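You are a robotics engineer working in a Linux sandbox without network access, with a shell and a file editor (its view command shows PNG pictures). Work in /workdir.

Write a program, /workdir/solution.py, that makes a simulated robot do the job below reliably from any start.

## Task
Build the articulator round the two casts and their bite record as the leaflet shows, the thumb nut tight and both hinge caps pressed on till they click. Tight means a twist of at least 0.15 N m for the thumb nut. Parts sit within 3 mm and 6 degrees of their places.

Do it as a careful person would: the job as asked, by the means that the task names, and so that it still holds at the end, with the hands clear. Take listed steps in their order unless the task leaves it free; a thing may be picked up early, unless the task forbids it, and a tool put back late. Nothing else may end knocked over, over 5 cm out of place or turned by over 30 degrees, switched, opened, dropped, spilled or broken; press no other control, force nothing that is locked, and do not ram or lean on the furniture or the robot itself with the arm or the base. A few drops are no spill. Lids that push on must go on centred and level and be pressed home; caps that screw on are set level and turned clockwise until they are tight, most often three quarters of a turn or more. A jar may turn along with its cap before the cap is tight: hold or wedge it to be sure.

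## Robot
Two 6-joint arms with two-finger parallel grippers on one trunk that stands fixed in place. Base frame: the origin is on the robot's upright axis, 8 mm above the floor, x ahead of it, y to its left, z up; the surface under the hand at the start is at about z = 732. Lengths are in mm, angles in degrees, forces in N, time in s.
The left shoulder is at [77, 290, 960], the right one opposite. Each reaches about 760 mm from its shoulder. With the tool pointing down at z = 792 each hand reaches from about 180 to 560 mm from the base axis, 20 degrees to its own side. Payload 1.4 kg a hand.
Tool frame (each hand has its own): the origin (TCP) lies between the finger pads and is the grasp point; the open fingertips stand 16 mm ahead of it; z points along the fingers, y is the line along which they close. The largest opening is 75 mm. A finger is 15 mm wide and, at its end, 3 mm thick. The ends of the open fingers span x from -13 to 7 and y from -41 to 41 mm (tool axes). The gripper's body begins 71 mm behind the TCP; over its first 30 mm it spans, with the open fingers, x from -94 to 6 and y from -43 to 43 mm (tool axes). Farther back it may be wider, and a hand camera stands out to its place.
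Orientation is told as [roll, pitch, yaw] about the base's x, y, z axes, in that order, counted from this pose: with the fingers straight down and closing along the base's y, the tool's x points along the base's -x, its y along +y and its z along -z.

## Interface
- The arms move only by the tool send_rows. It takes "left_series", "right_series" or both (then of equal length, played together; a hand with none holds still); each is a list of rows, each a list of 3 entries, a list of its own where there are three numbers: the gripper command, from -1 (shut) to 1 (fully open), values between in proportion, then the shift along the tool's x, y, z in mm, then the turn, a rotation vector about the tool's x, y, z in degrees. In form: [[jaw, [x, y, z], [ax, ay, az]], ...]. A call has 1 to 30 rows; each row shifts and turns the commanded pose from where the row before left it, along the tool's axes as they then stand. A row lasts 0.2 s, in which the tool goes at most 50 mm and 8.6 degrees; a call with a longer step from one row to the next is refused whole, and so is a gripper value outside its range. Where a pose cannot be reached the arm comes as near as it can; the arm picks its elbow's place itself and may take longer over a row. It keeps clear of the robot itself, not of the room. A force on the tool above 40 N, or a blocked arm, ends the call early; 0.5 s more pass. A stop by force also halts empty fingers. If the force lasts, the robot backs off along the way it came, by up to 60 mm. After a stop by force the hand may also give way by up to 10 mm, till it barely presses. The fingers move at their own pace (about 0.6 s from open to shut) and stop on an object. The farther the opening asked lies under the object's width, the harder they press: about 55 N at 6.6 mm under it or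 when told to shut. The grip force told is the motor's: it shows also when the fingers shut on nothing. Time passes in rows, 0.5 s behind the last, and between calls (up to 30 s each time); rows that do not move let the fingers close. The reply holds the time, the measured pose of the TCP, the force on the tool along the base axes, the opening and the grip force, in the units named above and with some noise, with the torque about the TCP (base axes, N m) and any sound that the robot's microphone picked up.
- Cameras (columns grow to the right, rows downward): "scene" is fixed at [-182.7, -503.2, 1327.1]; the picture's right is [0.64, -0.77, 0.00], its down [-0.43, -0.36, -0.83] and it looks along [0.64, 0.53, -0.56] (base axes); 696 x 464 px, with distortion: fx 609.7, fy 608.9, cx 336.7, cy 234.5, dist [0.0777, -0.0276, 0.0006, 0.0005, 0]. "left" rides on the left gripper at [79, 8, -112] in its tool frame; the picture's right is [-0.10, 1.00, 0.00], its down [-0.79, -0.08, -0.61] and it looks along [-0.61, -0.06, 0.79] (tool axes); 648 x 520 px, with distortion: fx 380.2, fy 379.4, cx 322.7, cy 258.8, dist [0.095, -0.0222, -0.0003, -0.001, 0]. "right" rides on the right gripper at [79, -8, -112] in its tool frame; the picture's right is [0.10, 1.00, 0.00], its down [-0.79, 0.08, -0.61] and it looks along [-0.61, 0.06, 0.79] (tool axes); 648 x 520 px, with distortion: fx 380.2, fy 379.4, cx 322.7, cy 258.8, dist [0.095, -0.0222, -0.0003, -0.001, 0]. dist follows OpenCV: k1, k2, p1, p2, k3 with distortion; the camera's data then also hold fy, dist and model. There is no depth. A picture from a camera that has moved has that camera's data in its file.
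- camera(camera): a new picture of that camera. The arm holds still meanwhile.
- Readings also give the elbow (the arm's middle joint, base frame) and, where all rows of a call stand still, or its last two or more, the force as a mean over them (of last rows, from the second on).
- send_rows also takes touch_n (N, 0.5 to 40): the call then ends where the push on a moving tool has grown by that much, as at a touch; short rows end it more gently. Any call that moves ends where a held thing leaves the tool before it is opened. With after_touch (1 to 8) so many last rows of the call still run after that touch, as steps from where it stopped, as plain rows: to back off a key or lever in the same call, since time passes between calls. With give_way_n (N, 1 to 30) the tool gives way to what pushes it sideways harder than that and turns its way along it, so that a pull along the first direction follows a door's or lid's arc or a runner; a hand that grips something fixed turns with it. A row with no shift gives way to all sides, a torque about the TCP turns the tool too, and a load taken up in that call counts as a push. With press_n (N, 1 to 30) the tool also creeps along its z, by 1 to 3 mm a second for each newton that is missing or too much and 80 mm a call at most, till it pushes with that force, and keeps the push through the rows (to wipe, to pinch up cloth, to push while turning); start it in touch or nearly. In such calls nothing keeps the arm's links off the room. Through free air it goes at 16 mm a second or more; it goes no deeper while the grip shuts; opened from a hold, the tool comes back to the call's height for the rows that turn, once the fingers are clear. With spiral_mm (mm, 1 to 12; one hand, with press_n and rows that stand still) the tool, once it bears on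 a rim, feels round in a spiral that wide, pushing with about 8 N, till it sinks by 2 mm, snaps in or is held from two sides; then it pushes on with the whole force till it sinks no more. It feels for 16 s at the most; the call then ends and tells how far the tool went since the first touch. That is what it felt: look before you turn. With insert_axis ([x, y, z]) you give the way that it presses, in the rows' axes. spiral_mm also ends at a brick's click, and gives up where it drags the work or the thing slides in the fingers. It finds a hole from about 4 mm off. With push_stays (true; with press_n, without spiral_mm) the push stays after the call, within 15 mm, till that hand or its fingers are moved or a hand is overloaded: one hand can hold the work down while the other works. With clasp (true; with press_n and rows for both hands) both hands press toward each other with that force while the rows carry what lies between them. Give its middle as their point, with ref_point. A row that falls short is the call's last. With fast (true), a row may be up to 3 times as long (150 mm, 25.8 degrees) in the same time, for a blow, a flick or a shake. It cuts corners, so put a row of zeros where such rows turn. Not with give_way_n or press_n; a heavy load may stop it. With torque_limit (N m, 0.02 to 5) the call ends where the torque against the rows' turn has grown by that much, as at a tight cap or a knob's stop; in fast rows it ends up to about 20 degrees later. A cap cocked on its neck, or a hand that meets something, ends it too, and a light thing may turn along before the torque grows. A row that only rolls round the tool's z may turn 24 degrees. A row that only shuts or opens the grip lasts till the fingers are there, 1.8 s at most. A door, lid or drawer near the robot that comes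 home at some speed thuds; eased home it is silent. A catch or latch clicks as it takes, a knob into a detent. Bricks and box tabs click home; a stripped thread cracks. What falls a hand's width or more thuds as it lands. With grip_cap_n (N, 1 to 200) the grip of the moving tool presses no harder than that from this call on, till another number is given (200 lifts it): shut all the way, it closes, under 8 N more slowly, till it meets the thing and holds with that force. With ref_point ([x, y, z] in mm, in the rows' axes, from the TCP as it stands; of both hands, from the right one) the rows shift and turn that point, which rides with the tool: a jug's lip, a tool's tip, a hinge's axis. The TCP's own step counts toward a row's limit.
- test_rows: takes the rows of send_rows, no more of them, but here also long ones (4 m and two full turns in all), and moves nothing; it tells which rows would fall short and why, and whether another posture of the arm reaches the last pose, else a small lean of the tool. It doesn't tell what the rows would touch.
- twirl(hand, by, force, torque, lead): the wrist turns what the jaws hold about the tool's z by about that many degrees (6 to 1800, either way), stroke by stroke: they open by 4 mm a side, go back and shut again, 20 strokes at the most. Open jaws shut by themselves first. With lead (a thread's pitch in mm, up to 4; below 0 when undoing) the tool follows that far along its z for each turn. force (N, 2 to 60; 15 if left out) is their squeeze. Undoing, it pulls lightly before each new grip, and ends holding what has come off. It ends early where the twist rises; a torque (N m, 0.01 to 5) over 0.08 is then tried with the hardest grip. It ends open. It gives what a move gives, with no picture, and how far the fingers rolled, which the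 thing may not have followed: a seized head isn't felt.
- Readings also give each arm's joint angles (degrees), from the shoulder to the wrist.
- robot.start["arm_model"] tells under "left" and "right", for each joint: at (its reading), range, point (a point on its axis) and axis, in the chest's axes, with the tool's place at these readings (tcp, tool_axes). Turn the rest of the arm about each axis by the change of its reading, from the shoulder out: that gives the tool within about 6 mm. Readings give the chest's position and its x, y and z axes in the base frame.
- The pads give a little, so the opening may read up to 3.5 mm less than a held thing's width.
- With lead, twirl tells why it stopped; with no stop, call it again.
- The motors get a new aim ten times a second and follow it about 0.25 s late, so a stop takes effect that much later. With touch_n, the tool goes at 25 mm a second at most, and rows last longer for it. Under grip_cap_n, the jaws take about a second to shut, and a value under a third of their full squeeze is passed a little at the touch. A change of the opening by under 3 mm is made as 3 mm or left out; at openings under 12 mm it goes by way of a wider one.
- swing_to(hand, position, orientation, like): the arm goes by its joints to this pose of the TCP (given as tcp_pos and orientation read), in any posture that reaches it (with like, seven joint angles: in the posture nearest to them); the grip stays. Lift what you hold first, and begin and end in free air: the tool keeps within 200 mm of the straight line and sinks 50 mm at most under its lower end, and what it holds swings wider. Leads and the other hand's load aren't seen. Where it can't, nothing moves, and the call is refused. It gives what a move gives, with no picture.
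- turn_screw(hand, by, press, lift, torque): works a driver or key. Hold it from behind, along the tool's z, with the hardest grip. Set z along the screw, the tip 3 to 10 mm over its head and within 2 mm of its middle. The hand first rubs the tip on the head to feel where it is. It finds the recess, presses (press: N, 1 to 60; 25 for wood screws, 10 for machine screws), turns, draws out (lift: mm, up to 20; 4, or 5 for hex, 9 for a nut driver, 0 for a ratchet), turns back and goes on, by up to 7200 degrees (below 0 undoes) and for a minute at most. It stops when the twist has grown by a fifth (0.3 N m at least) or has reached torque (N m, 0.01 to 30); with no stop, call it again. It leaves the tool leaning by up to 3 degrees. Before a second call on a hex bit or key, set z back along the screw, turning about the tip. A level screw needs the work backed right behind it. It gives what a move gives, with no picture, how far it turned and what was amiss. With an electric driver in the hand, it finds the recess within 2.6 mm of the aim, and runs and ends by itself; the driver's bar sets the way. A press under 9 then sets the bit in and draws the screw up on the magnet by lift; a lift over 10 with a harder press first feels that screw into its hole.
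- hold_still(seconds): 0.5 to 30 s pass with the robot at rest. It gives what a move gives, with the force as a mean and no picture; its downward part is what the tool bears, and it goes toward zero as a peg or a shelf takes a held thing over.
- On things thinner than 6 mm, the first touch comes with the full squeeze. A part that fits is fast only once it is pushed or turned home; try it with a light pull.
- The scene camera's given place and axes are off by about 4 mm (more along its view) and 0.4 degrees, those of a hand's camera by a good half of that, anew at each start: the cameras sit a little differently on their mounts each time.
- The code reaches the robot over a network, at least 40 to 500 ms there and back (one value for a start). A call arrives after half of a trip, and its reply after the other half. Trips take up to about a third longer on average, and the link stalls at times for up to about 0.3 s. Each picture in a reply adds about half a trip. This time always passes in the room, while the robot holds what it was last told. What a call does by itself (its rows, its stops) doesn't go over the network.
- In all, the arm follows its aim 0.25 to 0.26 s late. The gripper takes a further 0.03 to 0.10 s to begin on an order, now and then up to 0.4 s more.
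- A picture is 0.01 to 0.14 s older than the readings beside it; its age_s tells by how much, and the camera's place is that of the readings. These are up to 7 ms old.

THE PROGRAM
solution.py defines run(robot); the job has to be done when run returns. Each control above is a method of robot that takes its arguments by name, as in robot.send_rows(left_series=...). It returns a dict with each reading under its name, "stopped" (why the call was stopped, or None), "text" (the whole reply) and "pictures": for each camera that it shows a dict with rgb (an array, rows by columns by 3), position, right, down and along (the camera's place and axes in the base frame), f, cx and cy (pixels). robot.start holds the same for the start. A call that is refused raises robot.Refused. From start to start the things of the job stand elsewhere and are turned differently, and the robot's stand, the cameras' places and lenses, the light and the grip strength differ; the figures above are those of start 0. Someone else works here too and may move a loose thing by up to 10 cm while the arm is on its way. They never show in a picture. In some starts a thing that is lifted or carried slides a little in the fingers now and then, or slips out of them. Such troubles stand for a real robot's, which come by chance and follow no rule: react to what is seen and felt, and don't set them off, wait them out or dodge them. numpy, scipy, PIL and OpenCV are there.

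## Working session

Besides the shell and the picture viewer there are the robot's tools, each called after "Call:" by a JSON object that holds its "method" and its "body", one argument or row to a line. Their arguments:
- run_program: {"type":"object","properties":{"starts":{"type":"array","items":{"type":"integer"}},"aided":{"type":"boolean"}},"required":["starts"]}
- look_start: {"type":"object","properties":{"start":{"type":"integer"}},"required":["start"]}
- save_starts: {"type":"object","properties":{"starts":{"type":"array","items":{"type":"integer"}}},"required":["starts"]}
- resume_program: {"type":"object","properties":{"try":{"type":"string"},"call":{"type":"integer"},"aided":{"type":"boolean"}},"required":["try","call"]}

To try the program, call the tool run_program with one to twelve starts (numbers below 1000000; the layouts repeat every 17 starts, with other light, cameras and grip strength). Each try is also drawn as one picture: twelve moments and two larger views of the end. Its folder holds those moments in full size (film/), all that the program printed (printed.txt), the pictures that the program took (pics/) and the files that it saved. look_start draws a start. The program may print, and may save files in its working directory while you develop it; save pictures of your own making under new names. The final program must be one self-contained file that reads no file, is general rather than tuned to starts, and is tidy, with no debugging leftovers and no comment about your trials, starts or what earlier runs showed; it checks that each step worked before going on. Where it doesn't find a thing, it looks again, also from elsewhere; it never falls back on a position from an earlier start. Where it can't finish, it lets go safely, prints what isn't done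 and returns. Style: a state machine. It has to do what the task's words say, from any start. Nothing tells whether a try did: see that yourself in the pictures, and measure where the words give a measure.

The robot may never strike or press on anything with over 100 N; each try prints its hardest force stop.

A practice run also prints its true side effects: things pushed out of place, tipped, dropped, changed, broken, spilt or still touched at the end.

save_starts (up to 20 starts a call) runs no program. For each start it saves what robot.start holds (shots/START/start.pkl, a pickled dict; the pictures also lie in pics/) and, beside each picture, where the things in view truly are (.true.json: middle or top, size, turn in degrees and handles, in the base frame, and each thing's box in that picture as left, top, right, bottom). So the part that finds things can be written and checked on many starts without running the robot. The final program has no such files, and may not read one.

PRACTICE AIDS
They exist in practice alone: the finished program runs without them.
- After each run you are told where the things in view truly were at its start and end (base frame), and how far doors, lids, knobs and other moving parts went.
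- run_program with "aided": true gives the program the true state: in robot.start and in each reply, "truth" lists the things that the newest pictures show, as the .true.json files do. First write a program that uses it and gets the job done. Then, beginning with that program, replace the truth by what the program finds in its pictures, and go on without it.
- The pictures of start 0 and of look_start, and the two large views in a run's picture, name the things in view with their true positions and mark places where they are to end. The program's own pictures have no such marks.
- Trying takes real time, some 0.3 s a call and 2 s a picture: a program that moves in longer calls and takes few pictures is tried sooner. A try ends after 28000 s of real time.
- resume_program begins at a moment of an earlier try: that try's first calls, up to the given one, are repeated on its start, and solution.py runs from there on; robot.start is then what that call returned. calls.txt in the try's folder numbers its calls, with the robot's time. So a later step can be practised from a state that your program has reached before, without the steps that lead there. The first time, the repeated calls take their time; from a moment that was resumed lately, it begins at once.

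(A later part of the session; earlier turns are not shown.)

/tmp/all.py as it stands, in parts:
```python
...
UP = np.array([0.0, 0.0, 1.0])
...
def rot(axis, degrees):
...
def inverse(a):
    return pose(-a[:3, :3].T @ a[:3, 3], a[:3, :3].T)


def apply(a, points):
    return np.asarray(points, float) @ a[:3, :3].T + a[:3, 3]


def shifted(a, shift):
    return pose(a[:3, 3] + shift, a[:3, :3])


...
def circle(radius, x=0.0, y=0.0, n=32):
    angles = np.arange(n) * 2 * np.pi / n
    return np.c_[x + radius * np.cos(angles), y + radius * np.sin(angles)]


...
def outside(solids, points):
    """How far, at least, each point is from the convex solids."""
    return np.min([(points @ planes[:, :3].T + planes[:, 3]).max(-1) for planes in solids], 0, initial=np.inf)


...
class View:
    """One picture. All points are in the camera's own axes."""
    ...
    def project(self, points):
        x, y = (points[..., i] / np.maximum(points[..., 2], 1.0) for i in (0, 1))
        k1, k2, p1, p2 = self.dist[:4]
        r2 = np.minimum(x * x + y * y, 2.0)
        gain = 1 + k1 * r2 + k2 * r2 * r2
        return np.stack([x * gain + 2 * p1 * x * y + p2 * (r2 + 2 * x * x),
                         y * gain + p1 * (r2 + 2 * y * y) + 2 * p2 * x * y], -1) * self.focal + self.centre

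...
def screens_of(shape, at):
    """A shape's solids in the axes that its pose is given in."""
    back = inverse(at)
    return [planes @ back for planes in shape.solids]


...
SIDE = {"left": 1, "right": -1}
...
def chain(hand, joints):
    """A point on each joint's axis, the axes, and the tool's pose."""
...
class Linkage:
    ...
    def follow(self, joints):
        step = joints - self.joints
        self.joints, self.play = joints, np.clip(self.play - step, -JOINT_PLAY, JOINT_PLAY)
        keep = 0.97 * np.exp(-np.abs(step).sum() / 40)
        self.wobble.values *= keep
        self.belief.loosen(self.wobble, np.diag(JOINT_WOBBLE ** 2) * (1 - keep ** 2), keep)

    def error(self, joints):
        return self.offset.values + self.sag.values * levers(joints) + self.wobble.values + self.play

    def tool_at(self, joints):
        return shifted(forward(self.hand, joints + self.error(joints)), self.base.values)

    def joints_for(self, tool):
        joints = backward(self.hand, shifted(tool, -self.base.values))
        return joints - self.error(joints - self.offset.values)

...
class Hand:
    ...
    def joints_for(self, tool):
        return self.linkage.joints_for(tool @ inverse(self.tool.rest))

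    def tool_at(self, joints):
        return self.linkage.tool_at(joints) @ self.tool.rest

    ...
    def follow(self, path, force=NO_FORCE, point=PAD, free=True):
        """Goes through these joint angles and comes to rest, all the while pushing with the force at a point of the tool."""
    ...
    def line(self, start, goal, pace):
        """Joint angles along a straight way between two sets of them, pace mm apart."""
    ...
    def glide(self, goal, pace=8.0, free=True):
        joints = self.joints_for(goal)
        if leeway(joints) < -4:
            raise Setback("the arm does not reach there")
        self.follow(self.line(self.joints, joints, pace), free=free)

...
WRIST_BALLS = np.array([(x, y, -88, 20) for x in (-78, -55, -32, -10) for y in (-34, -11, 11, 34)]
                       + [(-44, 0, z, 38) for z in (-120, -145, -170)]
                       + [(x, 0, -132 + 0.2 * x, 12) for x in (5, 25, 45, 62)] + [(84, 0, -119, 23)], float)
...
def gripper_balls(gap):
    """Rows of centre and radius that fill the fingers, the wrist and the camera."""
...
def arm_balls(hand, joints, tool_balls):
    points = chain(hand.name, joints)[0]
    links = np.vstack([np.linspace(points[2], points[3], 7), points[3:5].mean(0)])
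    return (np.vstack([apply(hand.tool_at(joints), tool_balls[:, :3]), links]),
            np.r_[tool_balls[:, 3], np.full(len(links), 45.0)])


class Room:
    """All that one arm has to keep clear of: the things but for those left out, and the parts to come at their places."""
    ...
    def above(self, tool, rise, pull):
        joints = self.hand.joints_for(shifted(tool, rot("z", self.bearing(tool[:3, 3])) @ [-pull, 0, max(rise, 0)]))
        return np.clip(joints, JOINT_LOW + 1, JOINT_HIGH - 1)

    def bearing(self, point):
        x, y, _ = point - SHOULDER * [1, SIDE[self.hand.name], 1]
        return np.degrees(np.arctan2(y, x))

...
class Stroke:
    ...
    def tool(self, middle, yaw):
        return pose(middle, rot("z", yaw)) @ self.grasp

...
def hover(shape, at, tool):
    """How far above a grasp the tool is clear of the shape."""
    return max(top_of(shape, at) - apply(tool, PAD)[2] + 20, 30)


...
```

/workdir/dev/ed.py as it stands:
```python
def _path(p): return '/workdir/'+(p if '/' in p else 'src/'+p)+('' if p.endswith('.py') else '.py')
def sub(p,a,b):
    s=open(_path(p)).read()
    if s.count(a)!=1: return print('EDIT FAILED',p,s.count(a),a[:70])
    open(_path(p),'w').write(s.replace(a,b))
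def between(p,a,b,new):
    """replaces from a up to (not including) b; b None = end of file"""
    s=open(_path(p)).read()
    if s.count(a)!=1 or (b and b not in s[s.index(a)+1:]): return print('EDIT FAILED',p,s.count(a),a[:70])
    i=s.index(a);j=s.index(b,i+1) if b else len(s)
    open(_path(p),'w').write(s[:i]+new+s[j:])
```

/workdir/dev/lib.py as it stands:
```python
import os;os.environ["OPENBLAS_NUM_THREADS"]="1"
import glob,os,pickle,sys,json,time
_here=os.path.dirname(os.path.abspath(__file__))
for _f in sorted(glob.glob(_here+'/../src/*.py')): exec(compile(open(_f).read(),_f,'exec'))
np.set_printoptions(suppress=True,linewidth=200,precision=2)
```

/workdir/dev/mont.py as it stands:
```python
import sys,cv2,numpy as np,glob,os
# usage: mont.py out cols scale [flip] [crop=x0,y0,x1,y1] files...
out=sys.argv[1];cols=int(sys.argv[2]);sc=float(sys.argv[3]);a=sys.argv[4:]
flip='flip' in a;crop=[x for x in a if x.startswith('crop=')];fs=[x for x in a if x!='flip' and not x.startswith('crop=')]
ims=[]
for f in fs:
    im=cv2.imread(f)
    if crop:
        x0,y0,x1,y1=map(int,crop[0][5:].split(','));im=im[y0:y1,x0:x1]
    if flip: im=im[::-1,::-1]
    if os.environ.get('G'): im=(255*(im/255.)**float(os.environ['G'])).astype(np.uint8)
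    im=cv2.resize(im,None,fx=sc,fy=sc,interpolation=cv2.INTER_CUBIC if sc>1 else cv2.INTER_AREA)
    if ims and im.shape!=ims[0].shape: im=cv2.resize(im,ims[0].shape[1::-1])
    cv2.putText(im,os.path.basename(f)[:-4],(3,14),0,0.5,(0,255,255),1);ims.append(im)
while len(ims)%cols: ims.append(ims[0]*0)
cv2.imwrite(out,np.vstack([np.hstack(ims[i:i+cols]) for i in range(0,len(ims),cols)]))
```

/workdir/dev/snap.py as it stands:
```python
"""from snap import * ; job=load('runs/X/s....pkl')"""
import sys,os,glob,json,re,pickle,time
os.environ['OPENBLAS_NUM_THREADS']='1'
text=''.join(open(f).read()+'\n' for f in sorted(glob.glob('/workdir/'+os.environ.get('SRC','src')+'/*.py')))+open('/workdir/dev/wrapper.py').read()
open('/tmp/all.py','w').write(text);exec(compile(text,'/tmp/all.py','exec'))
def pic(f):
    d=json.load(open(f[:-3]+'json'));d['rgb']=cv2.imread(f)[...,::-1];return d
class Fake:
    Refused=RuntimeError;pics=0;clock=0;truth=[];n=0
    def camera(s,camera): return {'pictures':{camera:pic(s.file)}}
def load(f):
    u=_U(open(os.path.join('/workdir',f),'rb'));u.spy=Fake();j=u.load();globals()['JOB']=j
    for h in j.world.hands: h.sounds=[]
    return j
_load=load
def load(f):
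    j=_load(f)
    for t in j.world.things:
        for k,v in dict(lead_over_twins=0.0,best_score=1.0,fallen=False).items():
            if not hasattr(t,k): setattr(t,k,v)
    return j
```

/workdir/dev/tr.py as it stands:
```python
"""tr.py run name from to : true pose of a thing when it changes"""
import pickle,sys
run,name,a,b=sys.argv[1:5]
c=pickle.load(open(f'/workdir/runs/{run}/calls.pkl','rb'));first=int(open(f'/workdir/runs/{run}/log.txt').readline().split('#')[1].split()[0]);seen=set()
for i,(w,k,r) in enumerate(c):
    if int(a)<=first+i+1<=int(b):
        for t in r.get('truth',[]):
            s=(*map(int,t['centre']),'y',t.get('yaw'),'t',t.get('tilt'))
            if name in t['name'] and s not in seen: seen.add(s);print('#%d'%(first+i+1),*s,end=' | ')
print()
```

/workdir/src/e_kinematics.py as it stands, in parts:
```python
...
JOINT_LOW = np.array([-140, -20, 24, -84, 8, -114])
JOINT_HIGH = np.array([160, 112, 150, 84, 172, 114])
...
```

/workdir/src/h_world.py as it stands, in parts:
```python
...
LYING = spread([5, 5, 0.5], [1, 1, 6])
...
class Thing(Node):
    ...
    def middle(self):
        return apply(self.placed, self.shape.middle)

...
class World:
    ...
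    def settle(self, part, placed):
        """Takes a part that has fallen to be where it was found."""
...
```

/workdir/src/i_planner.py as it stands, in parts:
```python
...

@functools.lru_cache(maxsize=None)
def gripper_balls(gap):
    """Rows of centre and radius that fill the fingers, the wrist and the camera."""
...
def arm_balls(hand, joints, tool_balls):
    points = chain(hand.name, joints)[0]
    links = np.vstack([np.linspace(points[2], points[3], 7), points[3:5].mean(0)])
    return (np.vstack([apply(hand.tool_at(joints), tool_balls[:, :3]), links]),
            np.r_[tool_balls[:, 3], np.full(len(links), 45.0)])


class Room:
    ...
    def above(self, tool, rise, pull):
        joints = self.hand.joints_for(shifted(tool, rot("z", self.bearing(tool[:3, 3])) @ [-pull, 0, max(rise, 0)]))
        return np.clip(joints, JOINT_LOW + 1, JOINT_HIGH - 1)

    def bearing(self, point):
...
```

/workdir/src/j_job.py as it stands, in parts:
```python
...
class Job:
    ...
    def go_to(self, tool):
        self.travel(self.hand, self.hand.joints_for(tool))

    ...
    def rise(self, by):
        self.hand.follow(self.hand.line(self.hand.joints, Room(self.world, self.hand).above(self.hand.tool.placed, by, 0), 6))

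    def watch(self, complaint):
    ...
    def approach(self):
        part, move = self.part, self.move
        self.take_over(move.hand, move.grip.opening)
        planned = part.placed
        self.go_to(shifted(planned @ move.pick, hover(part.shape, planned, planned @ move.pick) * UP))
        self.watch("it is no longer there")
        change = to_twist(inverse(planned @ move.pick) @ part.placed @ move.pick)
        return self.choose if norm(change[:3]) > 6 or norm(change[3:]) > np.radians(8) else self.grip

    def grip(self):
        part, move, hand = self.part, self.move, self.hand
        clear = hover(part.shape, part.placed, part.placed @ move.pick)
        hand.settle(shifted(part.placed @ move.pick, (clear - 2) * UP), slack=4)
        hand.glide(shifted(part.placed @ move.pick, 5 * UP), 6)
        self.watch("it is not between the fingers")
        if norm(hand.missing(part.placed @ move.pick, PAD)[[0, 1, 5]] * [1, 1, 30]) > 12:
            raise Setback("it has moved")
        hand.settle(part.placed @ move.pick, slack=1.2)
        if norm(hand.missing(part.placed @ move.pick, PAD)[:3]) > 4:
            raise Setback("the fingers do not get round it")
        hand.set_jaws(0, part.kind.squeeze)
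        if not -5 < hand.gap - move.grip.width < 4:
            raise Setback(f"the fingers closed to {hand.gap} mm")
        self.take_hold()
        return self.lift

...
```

View /tmp/m.png

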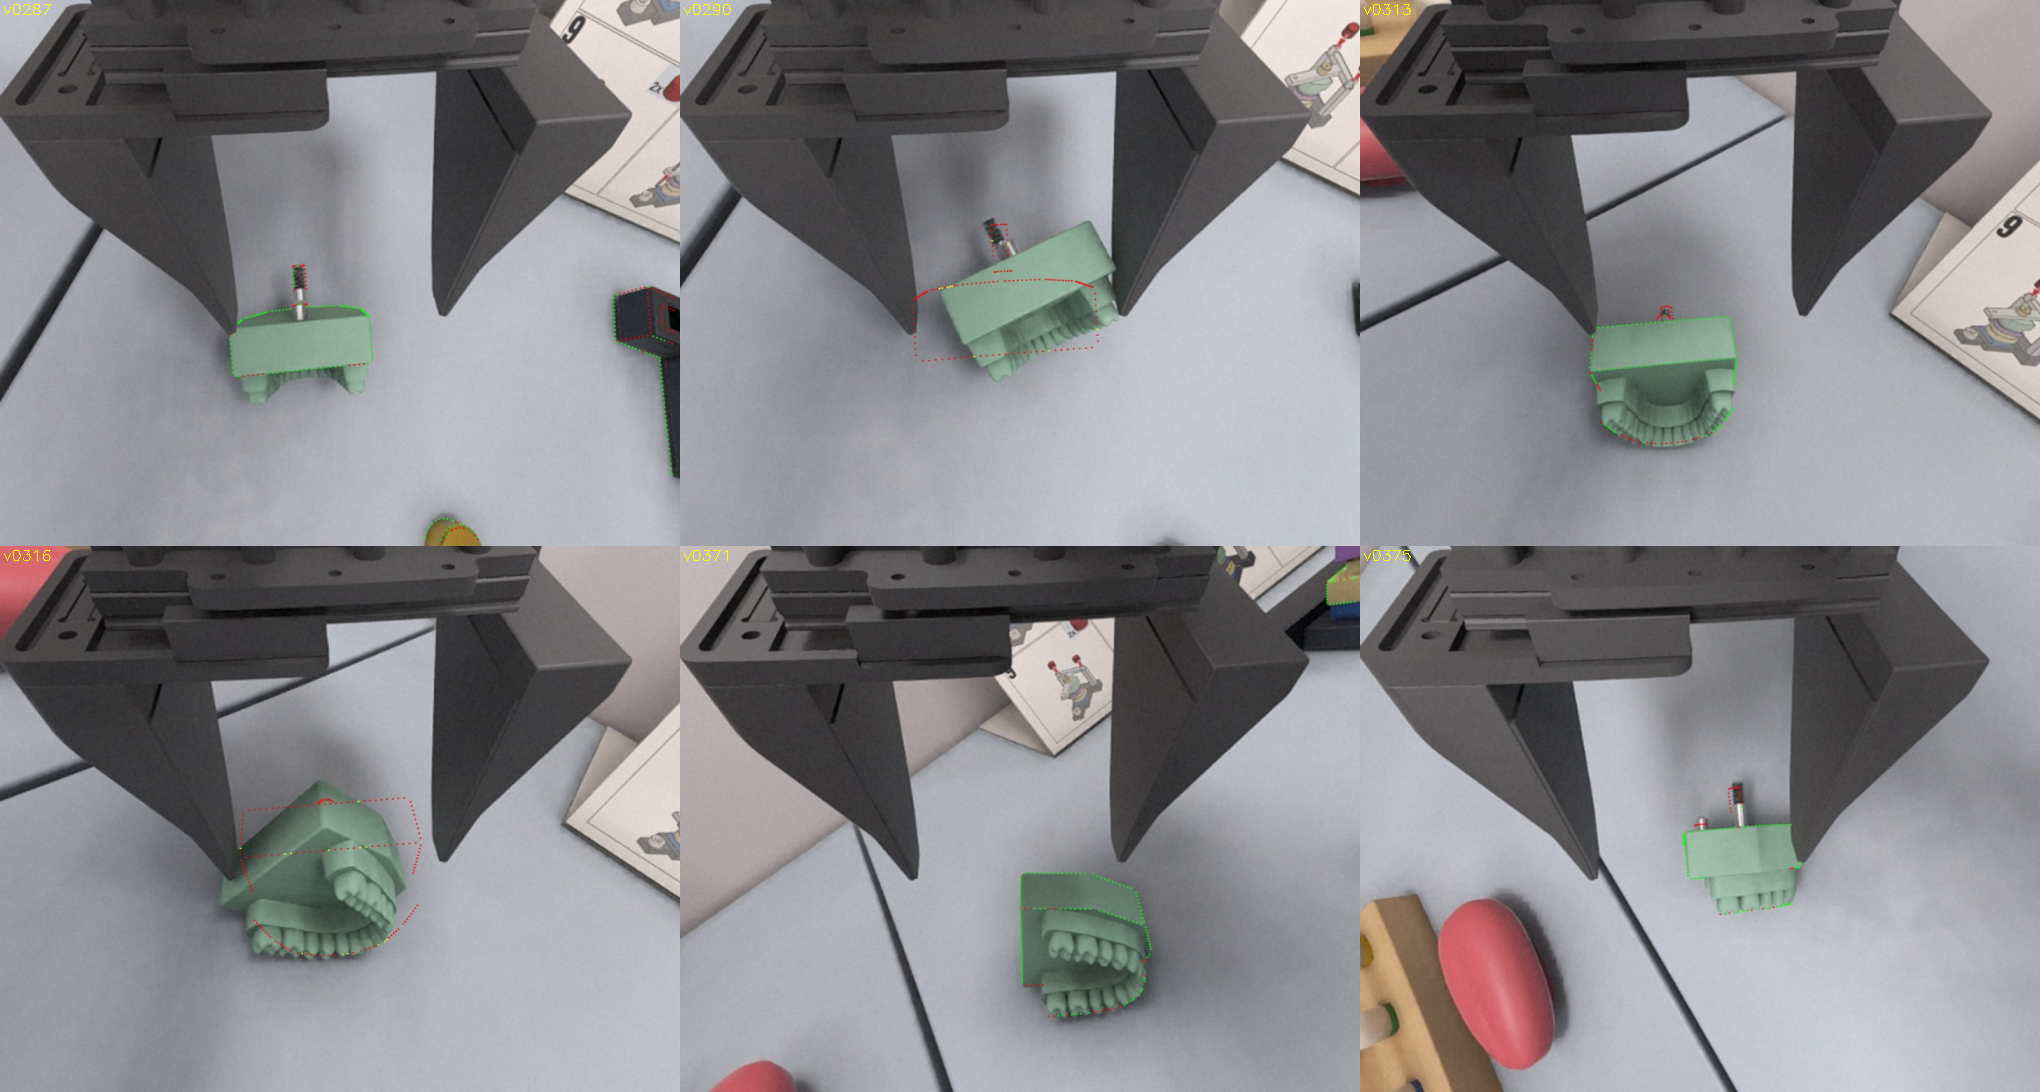

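```bash
cd /workdir && cat > /tmp/e1.py <<'EOF'
from ed import *
sub('i_planner','''@functools.lru_cache(maxsize=None)
def grasp_of(grip, tilt):''','''def withdrawn(tool, rise):
    """The tool raised along the faces that lie between its fingers."""
    way = UP - tool[2, 1] * tool[:3, 1]
    return shifted(tool, rise * way / max(way[2], 0.75))


@functools.lru_cache(maxsize=None)
def grasp_of(grip, tilt):''')
sub('j_job','''        self.hand.follow(self.hand.line(self.hand.joints, Room(self.world, self.hand).above(self.hand.tool.placed, by, 0), 6))
''','''        hand, tool = self.hand, self.hand.tool.placed
        goal = withdrawn(tool, by) if hand.opening else shifted(tool, by * UP)
        hand.follow(hand.line(hand.joints, within_range(hand.joints_for(goal)), 6))
''')
sub('i_planner','''        joints = self.hand.joints_for(shifted(tool, rot("z", self.bearing(tool[:3, 3])) @ [-pull, 0, max(rise, 0)]))
        return np.clip(joints, JOINT_LOW + 1, JOINT_HIGH - 1)
''','''        return within_range(self.hand.joints_for(shifted(tool, rot("z", self.bearing(tool[:3, 3])) @ [-pull, 0, max(rise, 0)])))
''')
sub('j_job','self.go_to(shifted(planned @ move.pick, hover(part.shape, planned, planned @ move.pick) * UP))','self.go_to(withdrawn(planned @ move.pick, hover(part.shape, planned, planned @ move.pick)))')
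sub('j_job','hand.settle(shifted(part.placed @ move.pick, (clear - 2) * UP), slack=4)','hand.settle(withdrawn(part.placed @ move.pick, clear - 2), slack=4)')
sub('j_job','hand.glide(shifted(part.placed @ move.pick, 5 * UP), 6)','hand.glide(withdrawn(part.placed @ move.pick, 5), 6)')
EOF
dev/py /tmp/e1.py; cat src/e_kinematics.py; sed -n 2225,2241p runs/043_start52/log.txt | cut -c1-260; cat dev/x_slip.py
```

```text
# ---------------------------------------------------------------------------
# The arms' kinematics
# ---------------------------------------------------------------------------

SIDE = {"left": 1, "right": -1}
SHOULDER = np.array([60.0, 300.0, 960.0])
SHOULDER_OFFSET, UPPER_ARM, FOREARM, ELBOW_OFFSET, WRIST = 20.0, 264.0, 245.0, 60.0, 74.0
TOOL = np.array([44.0, 0.0, 166.3])
JOINT_LOW = np.array([-140, -20, 24, -84, 8, -114])
JOINT_HIGH = np.array([160, 112, 150, 84, 172, 114])


def chain(hand, joints):
    """A point on each joint's axis, the axes, and the tool's pose."""
    side = SIDE[hand]
    turned = rot("z", -side * joints[0])
    upper, fore, wrist = (turned @ rot("y", angle) for angle in np.cumsum(joints[1:4]))
    tool = wrist @ rot("x", -side * (joints[4] - 90)) @ rot("z", -side * joints[5])
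    points = np.cumsum([SHOULDER * [1, side, 1], SHOULDER_OFFSET * turned[:, 0], UPPER_ARM * upper[:, 2],
                        fore @ [-ELBOW_OFFSET, 0, FOREARM], WRIST * wrist[:, 2], np.zeros(3)], 0)
    axes = np.array([-side * UP, *[turned[:, 1]] * 3, -side * wrist[:, 0], -side * tool[:, 2]])
    return points, axes, pose(points[5] + tool @ TOOL, tool)


def forward(hand, joints):
    return chain(hand, joints)[2]


def backward(hand, tool):
    """The joint angles for a pose of the tool; out of reach, the elbow comes out past its limit."""
    side = SIDE[hand]
    x, y, z = tool[:3, 3] - tool[:3, :3] @ TOOL - SHOULDER * [1, side, 1]
    heading = np.arctan2(y, x)
    local = rot("z", -np.degrees(heading)) @ tool[:3, :3]
    pitch = np.arctan2(local[0, 2], local[2, 2]) % (2 * np.pi)
    out, up = np.hypot(x, y) - SHOULDER_OFFSET - WRIST * np.sin(pitch), z - WRIST * np.cos(pitch)
    fore = np.hypot(FOREARM, ELBOW_OFFSET)
    bend = np.arccos(min(1.0, max(-1.0, (out ** 2 + up ** 2 - UPPER_ARM ** 2 - fore ** 2) / (2 * UPPER_ARM * fore))))
    shoulder = np.arctan2(out, up) - np.arctan2(fore * np.sin(bend), UPPER_ARM + fore * np.cos(bend))
    elbow = bend + np.arctan2(ELBOW_OFFSET, FOREARM)
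    return np.degrees([-side * heading, shoulder, elbow, pitch - shoulder - elbow,
                       np.pi / 2 + side * np.arcsin(min(1.0, max(-1.0, local[1, 2]))),
                       -side * np.arctan2(local[1, 0], local[1, 1])])


def leeway(joints):
    return min((joints - JOINT_LOW).min(), (JOINT_HIGH - joints).min())


def levers(joints):
    """How much of the arm's own weight bends each joint, roughly from -1 to 1."""
    upper, fore, wrist = np.radians(np.cumsum(joints[1:4]))
    beyond_elbow = FOREARM * np.sin(fore) - ELBOW_OFFSET * np.cos(fore) + WRIST * np.sin(wrist)
    return np.array([0, (1.3 * UPPER_ARM * np.sin(upper) + beyond_elbow) / 500, beyond_elbow / 250, np.sin(wrist),
                     np.cos(np.radians(joints[4])) * np.cos(wrist), 0])


def joint_torques(hand, joints, force, point):
    """N m at each joint for the tool to exert a force at a point."""
    points, axes, _ = chain(hand, joints)
    return (np.cross(point - points, force) * axes).sum(1) / 1000


    right cap right Grip(width=27, level=7.5, low=3.5, x=0.0, yaw=0.0, cost=0.0) tilt 49 cost 8.0 
APPROACH right cap #1297 t=3017 cpu=460
    jaws #1298 (43.0,) 41.90 0.0 F [-0.6  1.   0.3]
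    follow #1299 r 18 [ 455. -153.  815.] q [ 40.  57.  74.  64. 126. -60.] err [ 0.19  1.86 -0.19 -0.45 -0.38  0.1 ] load [-0.27  0.55 -0.4  -0.4   0.22 -0.58] fr [0.46 2.2  0.75 0.96 0.96 0.77]
    follow #1300 r 3 [ 457. -152.  801.] q [ 40.  58.  75.  60. 127. -60.] err [ 0.06 -1.3   0.11  1.23 -0.31  0.03] load [-0.27  0.55 -0.43 -0.95  0.22 -0.58] fr [0.46 2.2  0.74 0.99 0.96 0.77]
  look #1301 p291 r 0.2s ssta 98/66, rcap 81/100
      surprise right cap [-1.39 -0.23  0.4  -1.88 -0.42 -0.17]
GRIP right cap #1301 t=3030 cpu=460
    creep #1302 [ -0.9  -0.2 -11.   -2.1  -0.8   0.7] -> [ -4.6   0.5 -15.7  -1.    1.1   0.5] dq [ 0.16  0.03 -0.18 -0.2   2.01  0.65] F [-2.7 -4.1  3.2]
    creep #1303 [ -4.6   0.5 -15.7  -1.    1.1   0.5] -> [ -5.   -0.1 -14.9  -1.    1.1   0.5] dq [ 0.04  0.21 -0.24  0.01 -0.01 -0.04] F [-3.  -3.5  3.8]
    creep #1304 [ -5.   -0.1 -14.9  -1.    1.1   0.5] -> [ -5.4  -1.2 -15.   -1.    1.    0.4] dq [ 0.08  0.21 -0.45  0.36 -0.02  0.04] F [-2.  -2.   3.3]
    creep #1305 [ -5.4  -1.2 -15.   -1.    1.    0.4] -> [ -5.4  -1.8 -14.4  -1.    1.1   0.4] dq [ 0.06  0.05  0.06 -0.23  0.02 -0.02] F [-2.2 -3.9  3.9]
    creep #1306 [ -5.4  -1.8 -14.4  -1.    1.1   0.4] -> [ -5.8  -2.1 -13.7  -1.2   1.3   0.4] dq [-0.    0.01  0.08 -0.3  -0.02  0.02] F [-1.7 -1.9  4.4]
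    creep #1307 [ -5.8  -2.1 -13.7  -1.2   1.3   0.4] -> [ -5.9  -2.2 -12.3  -1.4   1.5   0.4] dq [-0.01 -0.12  0.33 -0.6   0.03 -0.03] F [-1.1 -1.2  4.9]
   #1308 send_rows {'stopped': 'stopped in row 8 (right hand): the arm was blocked (forearm on something outside); the commanded pose is now the measured one', 'stops so far': 1, 'stopped in row 8 (right hand)': 'the arm was blocked (forearm on something outsi
  SETBACK Setback('stopped: stopped in row 8 (right hand): the arm was blocked (forearm on something outside); the commanded pose is now the measured one')
RECOVER right cap #1308 t=3045 cpu=460
# test harness: lets parts slip out on the way (first carry of the chosen parts)
import random
SLIP_P = {}
SLIP_ALL = 0.45
_travel = Job.travel
def travel(self, hand, joints):
    part = self.held if hand is self.hand else None
    if part and not hasattr(part, 'slipped'):
        rng = random.Random(int(self.world.frame.middle[0] * 1000) + len(part.name)); part.slipped = rng.random() < SLIP_P.get(part.name.split()[-1], SLIP_ALL)
        if part.slipped:
            hand.synchronise(); path = np.vstack(Room(self.world, hand, [part]).way(joints, part)); path = path[:rng.randint(1, len(path))]
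            if len(path) > 6: hand.follow(path[:-5])
            rows = [r for q in list(path[-5:]) + [path[-1]] * 2 for r in hand.rows_to(q + hand.load)]
            for r in rows[-4:]: r[0] = 2 * min(hand.gap + 6, 75) / 75 - 1
            hand.take(self.robot.send_rows(**{hand.name + '_series': rows})); hand.set_jaws(0)
            print('DROP', part.name, (part.middle - self.world.frame.middle).round())
            raise Setback('slip')
    _travel(self, hand, joints)
Job.travel = travel
```

```bash
cd /workdir && cat > /tmp/e1.py <<'EOF'
from ed import *
sub('e_kinematics','''def levers(joints):''','''def within_range(joints):
    return np.clip(joints, JOINT_LOW + 1, JOINT_HIGH - 1)


def levers(joints):''')
EOF
dev/py /tmp/e1.py; ls runs/043_start52/s12[89]*.pkl runs/043_start52/s130*.pkl; cat > /tmp/t1.py <<'EOF'
from snap import *
j=load(sorted(glob.glob('/workdir/runs/043_start52/s129*.pkl'))[-1]);w=j.world;h=w.right
q=np.array([40,58,75,60,127,-60.])
P,A,T=chain('right',q+h.linkage.error(q));print((P+h.linkage.base.values).round(),T[:3].round(2))
c,r=arm_balls(h,q,gripper_balls(42))
for t in w.things:
    d=outside(screens_of(t.shape,t.placed),c)-r;i=d.argmin()
    if d.min()<60: print(t.name,t.middle.round(),round(d.min(),1),i-len(c),c[i].round(),r[i])
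pin=w.named['incisal pin'];top=apply(pin.placed,(0,0,114));print('top',top.round(),'in tool',apply(inverse(h.tool_at(q)),top).round())
wr=rot('z',q[0])@rot('y',q[1:4].sum());print('in wrist',((top-P[4]-h.linkage.base.values)@wr).round())
EOF
dev/py /tmp/t1.py; python3 dev/tr.py 043_start52 "incisal pin" 1200 1330 | cut -c1-400; python3 dev/tr.py 043_start52 "stand" 1 1330 | cut -c1-400; cat /tmp/bash_jobs.1000/28b2bc2ff3a7/stdout
```

```text
runs/043_start52/s1292_recover.pkl
runs/043_start52/s1297_choose.pkl
runs/043_start52/s1308_recover.pkl
[[  65. -299.  960.]
 [  81. -286.  960.]
 [ 254. -144. 1098.]
 [ 423.   -5.  972.]
 [ 409.  -17.  901.]
 [ 409.  -17.  901.]] [[   0.25   -0.94    0.24  453.92]
 [  -0.72   -0.34   -0.61 -150.2 ]
 [   0.65   -0.02   -0.76  803.28]]
frame [466.  46. 752.] 37.3 -55 [466. -75. 806.] 9.595238095238095
stand [ 557. -199.  752.] 54.1 -121 [ 485. -154.  796.] 1.4749999999999999
incisal table [403.  47. 758.] 52.0 -31 [429. -36. 820.] 20.0
mounting plate [475.  45. 757.] 32.9 -32 [451. -29. 820.] 20.0
lower cast [475.  46. 778.] 18.6 -32 [451. -29. 820.] 20.0
bite record [472.  46. 801.] 31.1 -32 [451. -29. 820.] 20.0
upper cast [475.  48. 832.] 15.9 -16 [420. -45. 866.] 38.0
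left post [533. 100. 800.] 59.8 -24 [462. -61. 850.] 20.0
right post [531. -11. 801.] 37.6 -24 [462. -61. 850.] 20.0
arm [466.  48. 845.] 14.6 -14 [408. -15. 904.] 38.0
thumb nut [476.  48. 857.] 31.2 -1 [409.  -7. 941.] 45.0
right cap [ 461. -162.  750.] 29.0 -126 [ 440. -162.  790.] 1.4749999999999999
top [ 561. -204.  856.] in tool [ 99. -78.  17.]
in wrist [  -6. -241.   44.]
#1200 559 -188 801 y -103.0 t 3 | 
#1 558 -187 754 y -101.0 t 0 | #23 453 672 754 y -90.0 t 0 | #378 556 -187 754 y -102.0 t 0 | #380 555 -187 754 y -103.0 t 0 | #1132 557 -186 754 y -103.0 t 0 | 
```

```bash
cd /workdir && cat > /tmp/t1.py <<'EOF'
from snap import *
ims=[]
for n in (0,1002):
    st=pickle.load(open(f'/workdir/shots/{n}/start.pkl','rb'));v=View(st['pictures']['scene']);im=cv2.resize(v.rgb[...,::-1],None,fx=3,fy=3,interpolation=cv2.INTER_CUBIC)
    im=(255*(im/255.)**.7).astype(np.uint8)
    for name in SIDE:
        q=np.delete(st[name+'_joint angles'],2);P,A,T=chain(name,q)
        links=np.vstack([np.linspace(P[2],P[3],7),P[3:5].mean(0)]);c=np.vstack([apply(T,WRIST_BALLS[16:,:3]),links]);r=np.r_[WRIST_BALLS[16:,3],[45]*8]
        for cc,rr in zip(apply(inverse(v.told),c),r): cv2.circle(im,tuple((v.project(cc)*3+1).astype(int).tolist()),int(3*rr*v.focal[0]/cc[2]),(0,255,0),1)
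    ims.append(im[100:1100,300:1900])
cv2.imwrite('/tmp/m.png',np.vstack(ims))
EOF
dev/py /tmp/t1.py; ls runs/043_start52/film | tr '\n' ' '
```

```text
00_0s.png 01_80s.png 02_132s.png 03_285s.png 04_575s.png 05_889s.png 06_1103s.png 07_1515s.png 08_2077s.png 09_2691s.png 10_2985s.png 11_3398s.png 
```

View /tmp/m.png

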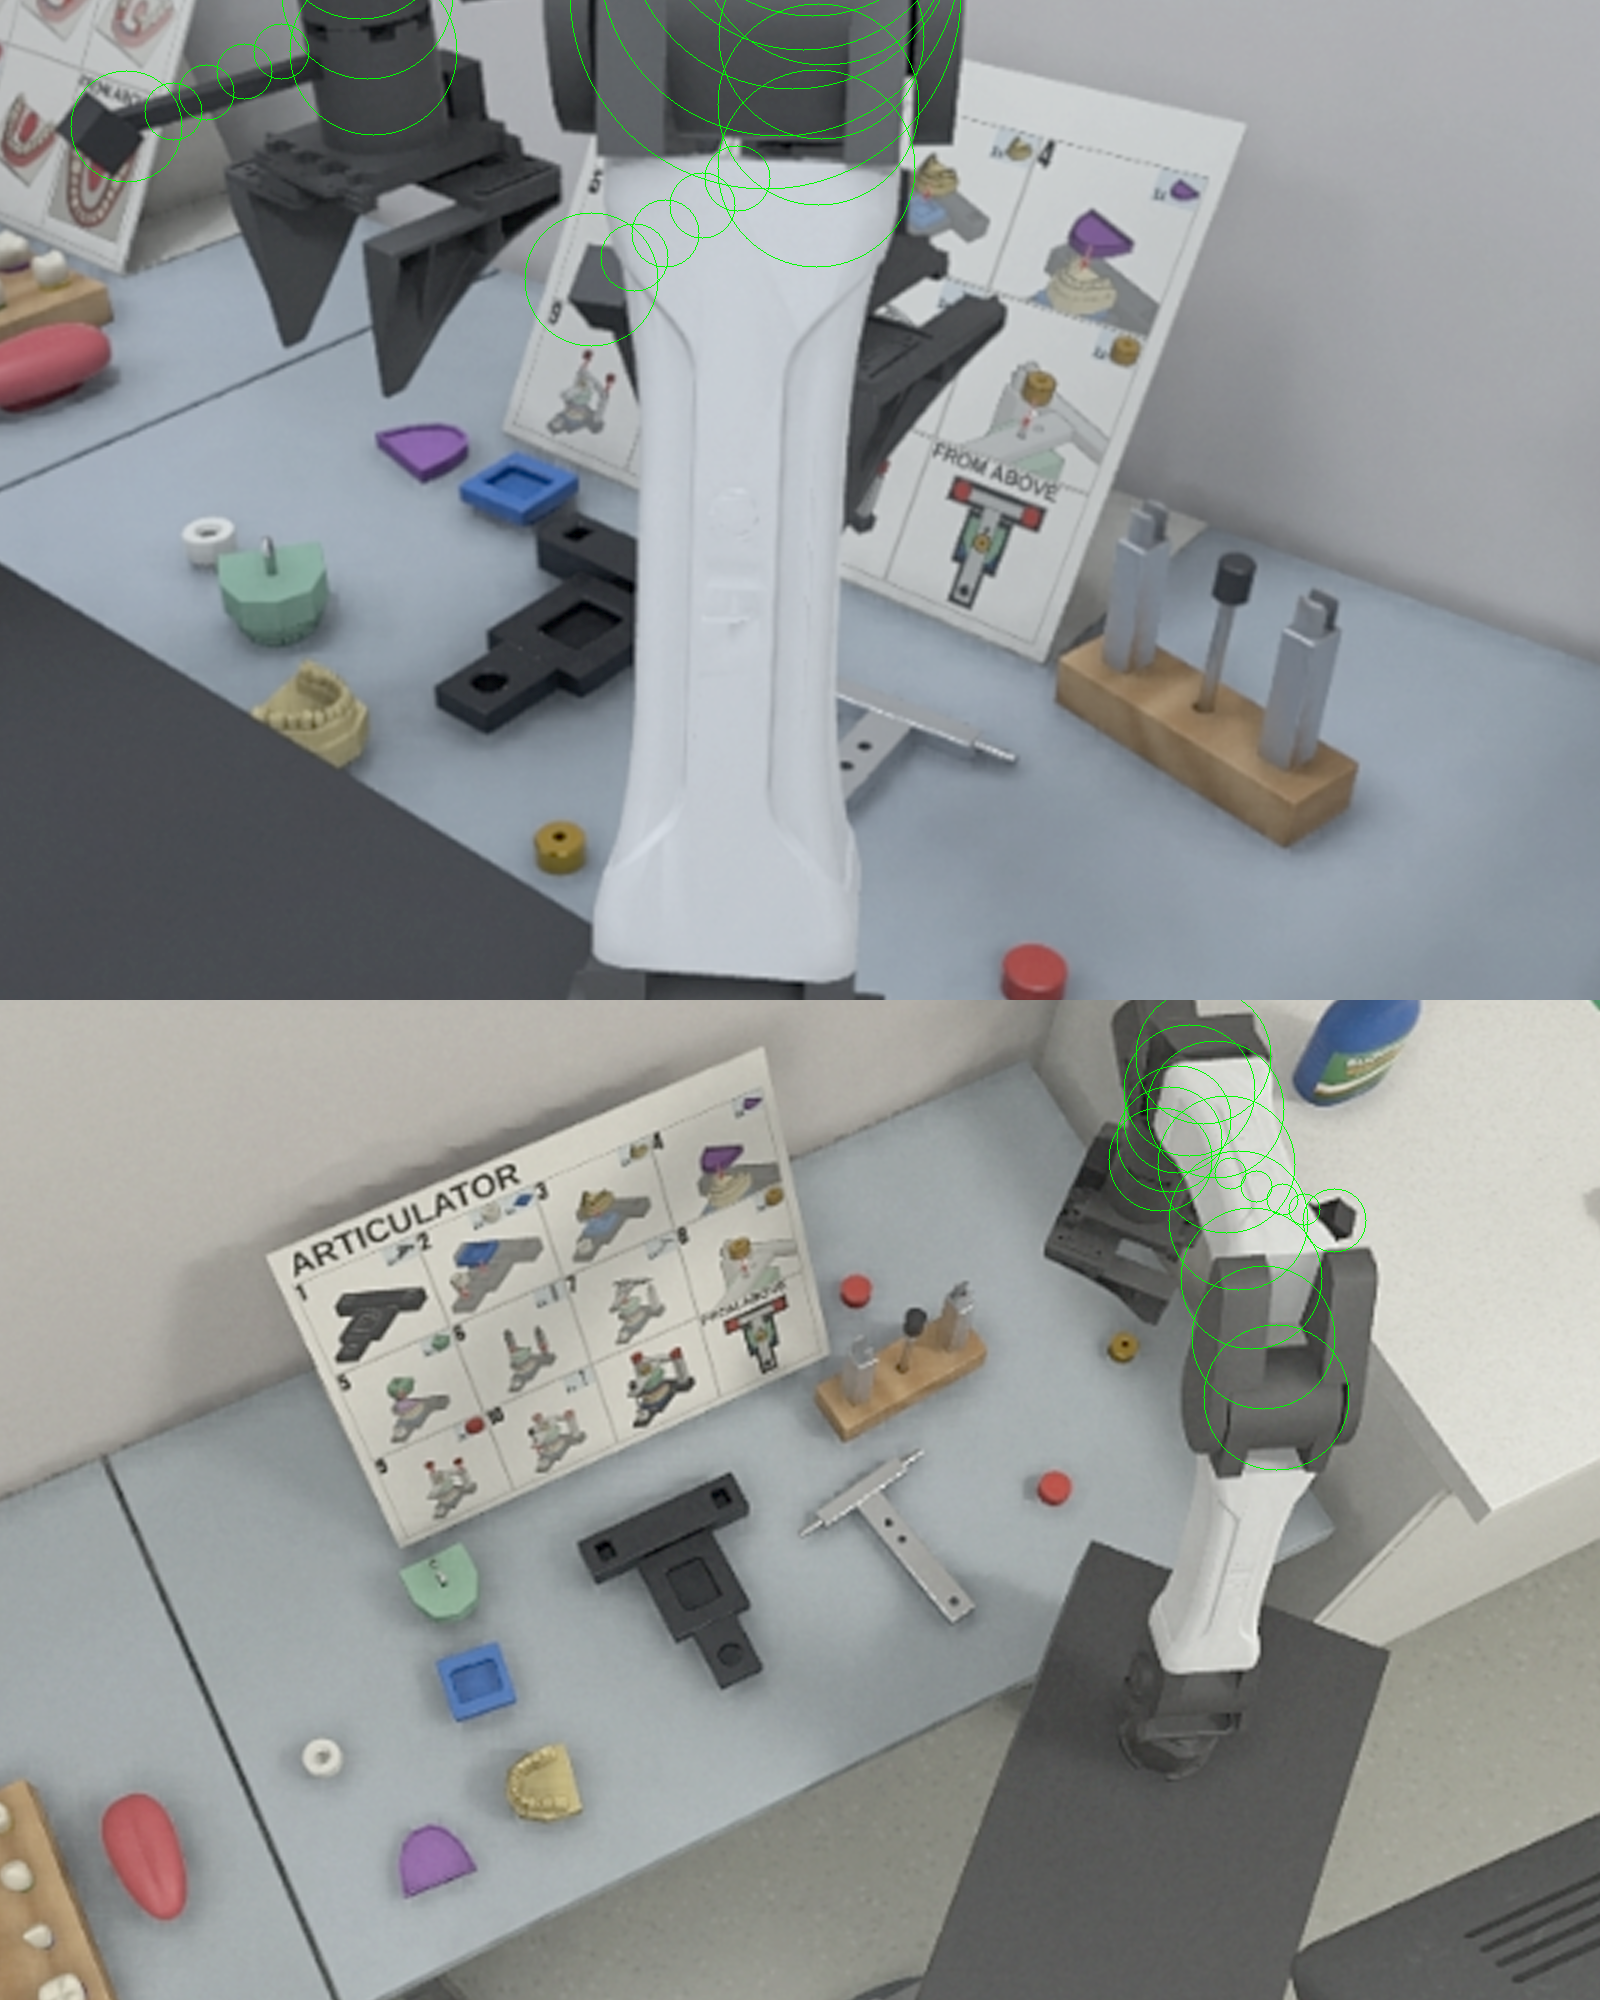

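```bash
cd /workdir && python3 dev/mont.py /tmp/m.png 2 1.0 runs/043_start52/film/{04,06,08,10}_*.png; python3 -c "
from PIL import Image; print(Image.open('/tmp/m.png').size)"; cat /tmp/bash_jobs.1000/28b2bc2ff3a7/stdout
```

```text
(1280, 800)
```

View /tmp/m.png

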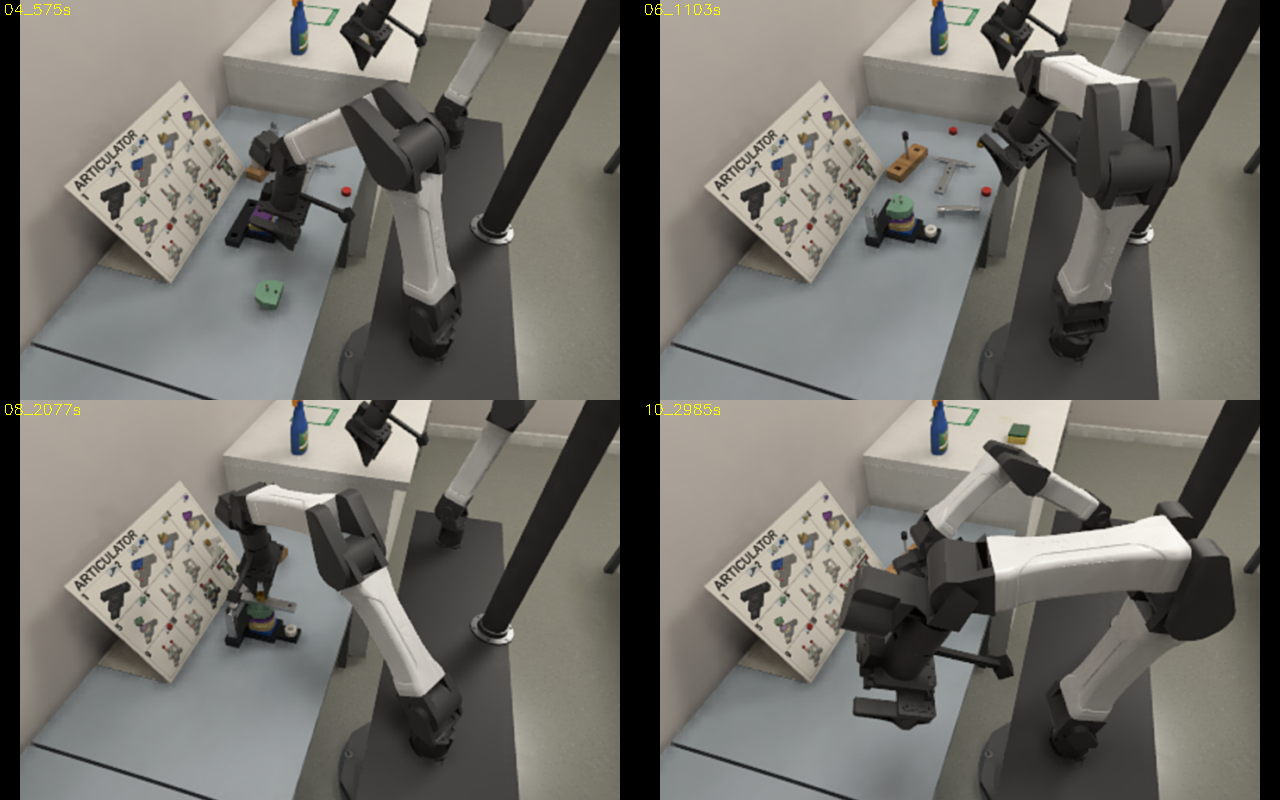

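```bash
cd /workdir && cat dev/plan_test.py | head -40; cat /tmp/bash_jobs.1000/28b2bc2ff3a7/stdout; wc -l /tmp/g[01].txt
```

```text
"""python3 plan_test.py N... (0-16 real layouts, >=100 synthetic)"""
from lib import *
NAMES={'articulator frame':['frame'],'articulator leaflet':['leaflet'],'post stand':['stand'],'incisal table':['incisal table'],'mounting plate':['mounting plate'],'yellow lower cast':['lower cast'],'bite record':['bite record'],'green upper cast':['upper cast'],'articulator arm':['arm'],'thumb nut':['thumb nut'],'hinge cap':['left cap','right cap']}
LAY=pickle.load(open('/workdir/dev/layouts.pkl','rb'))
class Fake:
    start=pickle.load(open('/workdir/shots/0/start.pkl','rb'))
def poses(n):
    if n>=1000:
        P,tz=poses(n%1000);R=upright(0,0,0,45 if n<2000 else -45);return {k:R@a for k,a in P.items()},tz
    if n<17:
        P={nm:upright(*x['centre'][:2],0,x['yaw']+90) for k,names in NAMES.items() for x,nm in zip(LAY[n].get(k,[]),names)}
        P.setdefault('leaflet',P['frame']@pose((245,0,0)));return P,LAY[n]['articulator frame'][0]['centre'][2]-14
    r=np.random.default_rng(n);P,tz=poses(r.integers(17));F=P['frame']=P['frame']@upright(*r.normal(0,(15,25)),0,r.normal(0,2))
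    def rel(nm): Q=poses(r.integers(17))[0];return inverse(Q['frame'])@Q[nm]
    kinds={s[0]:s[1] for s in STEPS};kinds.update(frame=FRAME,leaflet=LEAFLET,stand=STAND)
    out={'frame':F,'leaflet':F@rel('leaflet')}
    for nm in ['stand','arm','upper cast','lower cast','mounting plate','bite record','incisal table','left cap','right cap','thumb nut']:
        for _ in range(2000):
            src=r.choice(['left cap','right cap','thumb nut','incisal table']) if kinds[nm].period==ROUND and r.random()<.4 else nm
            a=F@rel(src);a=shifted(a,np.r_[r.normal(0,25,2),0])@upright(0,0,0,r.normal(0,5) if nm=='stand' else r.uniform(0,360))
            sk=apply(a,kinds[nm].shape.skin);sk[:,2]=12;loc=apply(inverse(F),sk)
            d=min(norm(a[:2,3]-[60,s*300]) for s in(1,-1))
            if outside([p for k,b in out.items() for p in screens_of(kinds[k].shape,b)],sk).min()>22 and loc[:,0].min()>-185 and loc[:,1].min()>-470 and loc[:,1].max()<390 and loc[:,0].max()<315 and d<(615 if nm=='stand' else 720): break
        out[nm]=a
    return out,tz
def make(n):
    w=World(Fake());P,tz=poses(n);w.bench.rest=pose((0,0,tz))
    for nm,a in P.items(): t=w.named[nm];t.attach(w.bench,a,spread(1,1));t.found=True
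    w.site=w.frame.placed;w.fill_stand() if hasattr(w,'fill_stand') else Sight(w,w.left,None).fill_stand()
    for h in w.hands: h.linkage.follow(PARKED.copy())
    return w
def short(p): return p.name.split()[0][0]+p.name.split()[-1][:3]
def play(w,p,m):
    h=m.hand;s='%s:%s%.0f/%.0f'%(short(p),h.name[0],m.tilt,m.cost)
    dest=m.stopover[0].placed@m.stopover[1] if m.stopover else w.seat_of(p)
    try:
        if np.abs(h.other.joints-PARKED).max()>1: Room(w,h.other).way(PARKED)
    except Setback: s+='(NOPARK)'
    h.other.linkage.follow(PARKED.copy())
    try:
  41 /tmp/g0.txt
  29 /tmp/g1.txt
  70 total
```

```bash
cd /workdir
timeout 560 bash -c 'while pgrep -f hunt2.py >/dev/null; do sleep 5; done' ; cat /tmp/bash_jobs.1000/28b2bc2ff3a7/stdout; wc -l /tmp/g[01].txt
```

```text
028_20_0537_ipin BAD t87 False 10s
028_24_0572_aarm BAD t75 False 53s
028_24_0588_aarm BAD t75 False 40s
028_24_0601_aarm BAD t75 False 40s
028_26_0653_lpost BAD t0 False 17s
029_21_0051_lpost BAD t90 [-10.  -3.   0.] dt0 low-1.4 29s
029_27_0140_rpost BAD t90 False 18s
029_29_0108_ipin BAD t5 [ 6.  0. -1.] dt0 low4.5 13s
043_52_0383_rpost BAD t90 [-4. -4.  0.] dt0 low-0.5 30s
043_55_0233_mplat BAD t0 [ 5.  1. -1.] dt0 low-1.1 12s
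043_55_0572_ucast BAD t138 False 8s
043_57_0341_breco BAD t180 False 2s
043_57_0494_breco BAD t180 False 2s
043_57_0647_breco BAD t180 False 2s
76
029_27_0114_ipin OK  t95 [ 1. -1. -4.] dt4 low1.0 11s
043_52_1072_lcap OK  t90 [-3. -1. -0.] dt2 low-1.0 13s
  45 /tmp/g0.txt
  45 /tmp/g1.txt
  90 total
```

```bash
cd /workdir && sed -n 40,80p dev/plan_test.py; (timeout 500 dev/py plan_test.py 0 1 2 3 4 5 6 7 8 > /tmp/p0.txt 2>&1 & timeout 500 dev/py plan_test.py 9 10 11 12 13 14 15 16 > /tmp/p1.txt 2>&1; wait); cat > /tmp/e1.py <<'EOF'
from ed import *
sub('i_planner','''    points = chain(hand.name, joints)[0]
    links = np.vstack([np.linspace(points[2], points[3], 7), points[3:5].mean(0)])
''','''    points, axes, _ = chain(hand.name, joints)
    wrist_motor = points[4] + 60 * SIDE[hand.name] * axes[4]
    links = np.vstack([np.linspace(points[2], points[3], 7), points[3:5].mean(0), wrist_motor])
''')
EOF
dev/py /tmp/e1.py; (timeout 250 dev/py plan_test.py 0 1 2 3 4 5 6 7 8 > /tmp/q0.txt 2>&1 & timeout 250 dev/py plan_test.py 9 10 11 12 13 14 15 16 > /tmp/q1.txt 2>&1; wait); diff <(cat /tmp/p[01].txt | sed -E 's/[0-9.]+s\b//') <(cat /tmp/q[01].txt| sed -E 's/[0-9.]+s\b//') | cut -c1-260; wc -l /tmp/q[01].txt
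```

```text
    try:
        h.reply=dict(h.reply);h.reply[h.name+'_finger_gap']=m.grip.opening
        t=p.placed@m.pick;g=h.joints_for(shifted(t,hover(p.shape,p.placed,t)*UP));Room(w,h).way(g);h.linkage.follow(h.joints_for(shifted(t,(40 if p.parent is w.stand else 25)*UP)))
    except Setback as e: s+='(NOWAY1)'
    try:
        p.attach(h.tool,inverse(m.place),spread(1,1));h.reply[h.name+'_finger_gap']=m.grip.width
        g=h.joints_for(shifted(dest@m.place,((0 if m.stopover and m.stopover[0] is w.bench else p.kind.mouth)+15)*UP));Room(w,h,[p]).way(g,p)
    except Setback as e: s+='(NOWAY2)'
    h.linkage.follow(h.joints_for(shifted(dest@m.place,hover(p.shape,dest,dest@m.place)*UP)));h.reply[h.name+'_finger_gap']=m.grip.opening
    p.attach(*(m.stopover or (w.frame,p.seat)),spread(1,1));p.set_on=p.fastened=not m.stopover
    return s+('>t%.0f'%tilt_of(dest) if m.stopover else '')
def job(w,upto=None):
    j=Job.__new__(Job);j.world=w;out=[];j.setbacks=collections.Counter()
    for _ in range(30 if upto is None else 7):
        p=j.part=next((p for p in w.parts[:upto] if not p.done),None)
        if not p: break
        state=j.look_ahead
        try:
            while state.__name__ not in('approach','draw'): state=state()
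            if state==j.draw: d=j.touch;out.append('DRAG %s %s/%.0f'%(short(p),d.shift[:2].round(),d.cost));p.rest=shifted(p.rest,d.shift)
            else: out.append(play(w,j.part,j.move))
            if p.kind is NUT and p.done: s=Planner(w,p).stroke();out.append('s%.0f'%(s.first-s.last))
        except Setback as e:
            out.append('FAIL %s %s'%(short(p),p.middle[:2].round()));p.attach(w.frame,p.seat,spread(1,1));p.set_on=p.fastened=True
    return out
if __name__=='__main__':
  for n in map(int,sys.argv[1:]):
    P=poses(n)[0];far=max(min(norm(a[:2,3]-[77,s*290]) for s in(1,-1))+(70 if k in('stand','frame') else 0) for k,a in P.items() if k!='leaflet')
    if n>=1000 and (far>690 or min(a[0,3] for a in P.values())<150): print(n,'unlikely',round(far),round(min(a[0,3] for a in P.values())));continue
    w=make(n);t0=time.time();print(n,w.frame.placed[:2,3].round(),' '.join(job(w)),'%.0fs'%(time.time()-t0),flush=True)
   9 /tmp/q0.txt
   8 /tmp/q1.txt
  17 total
```

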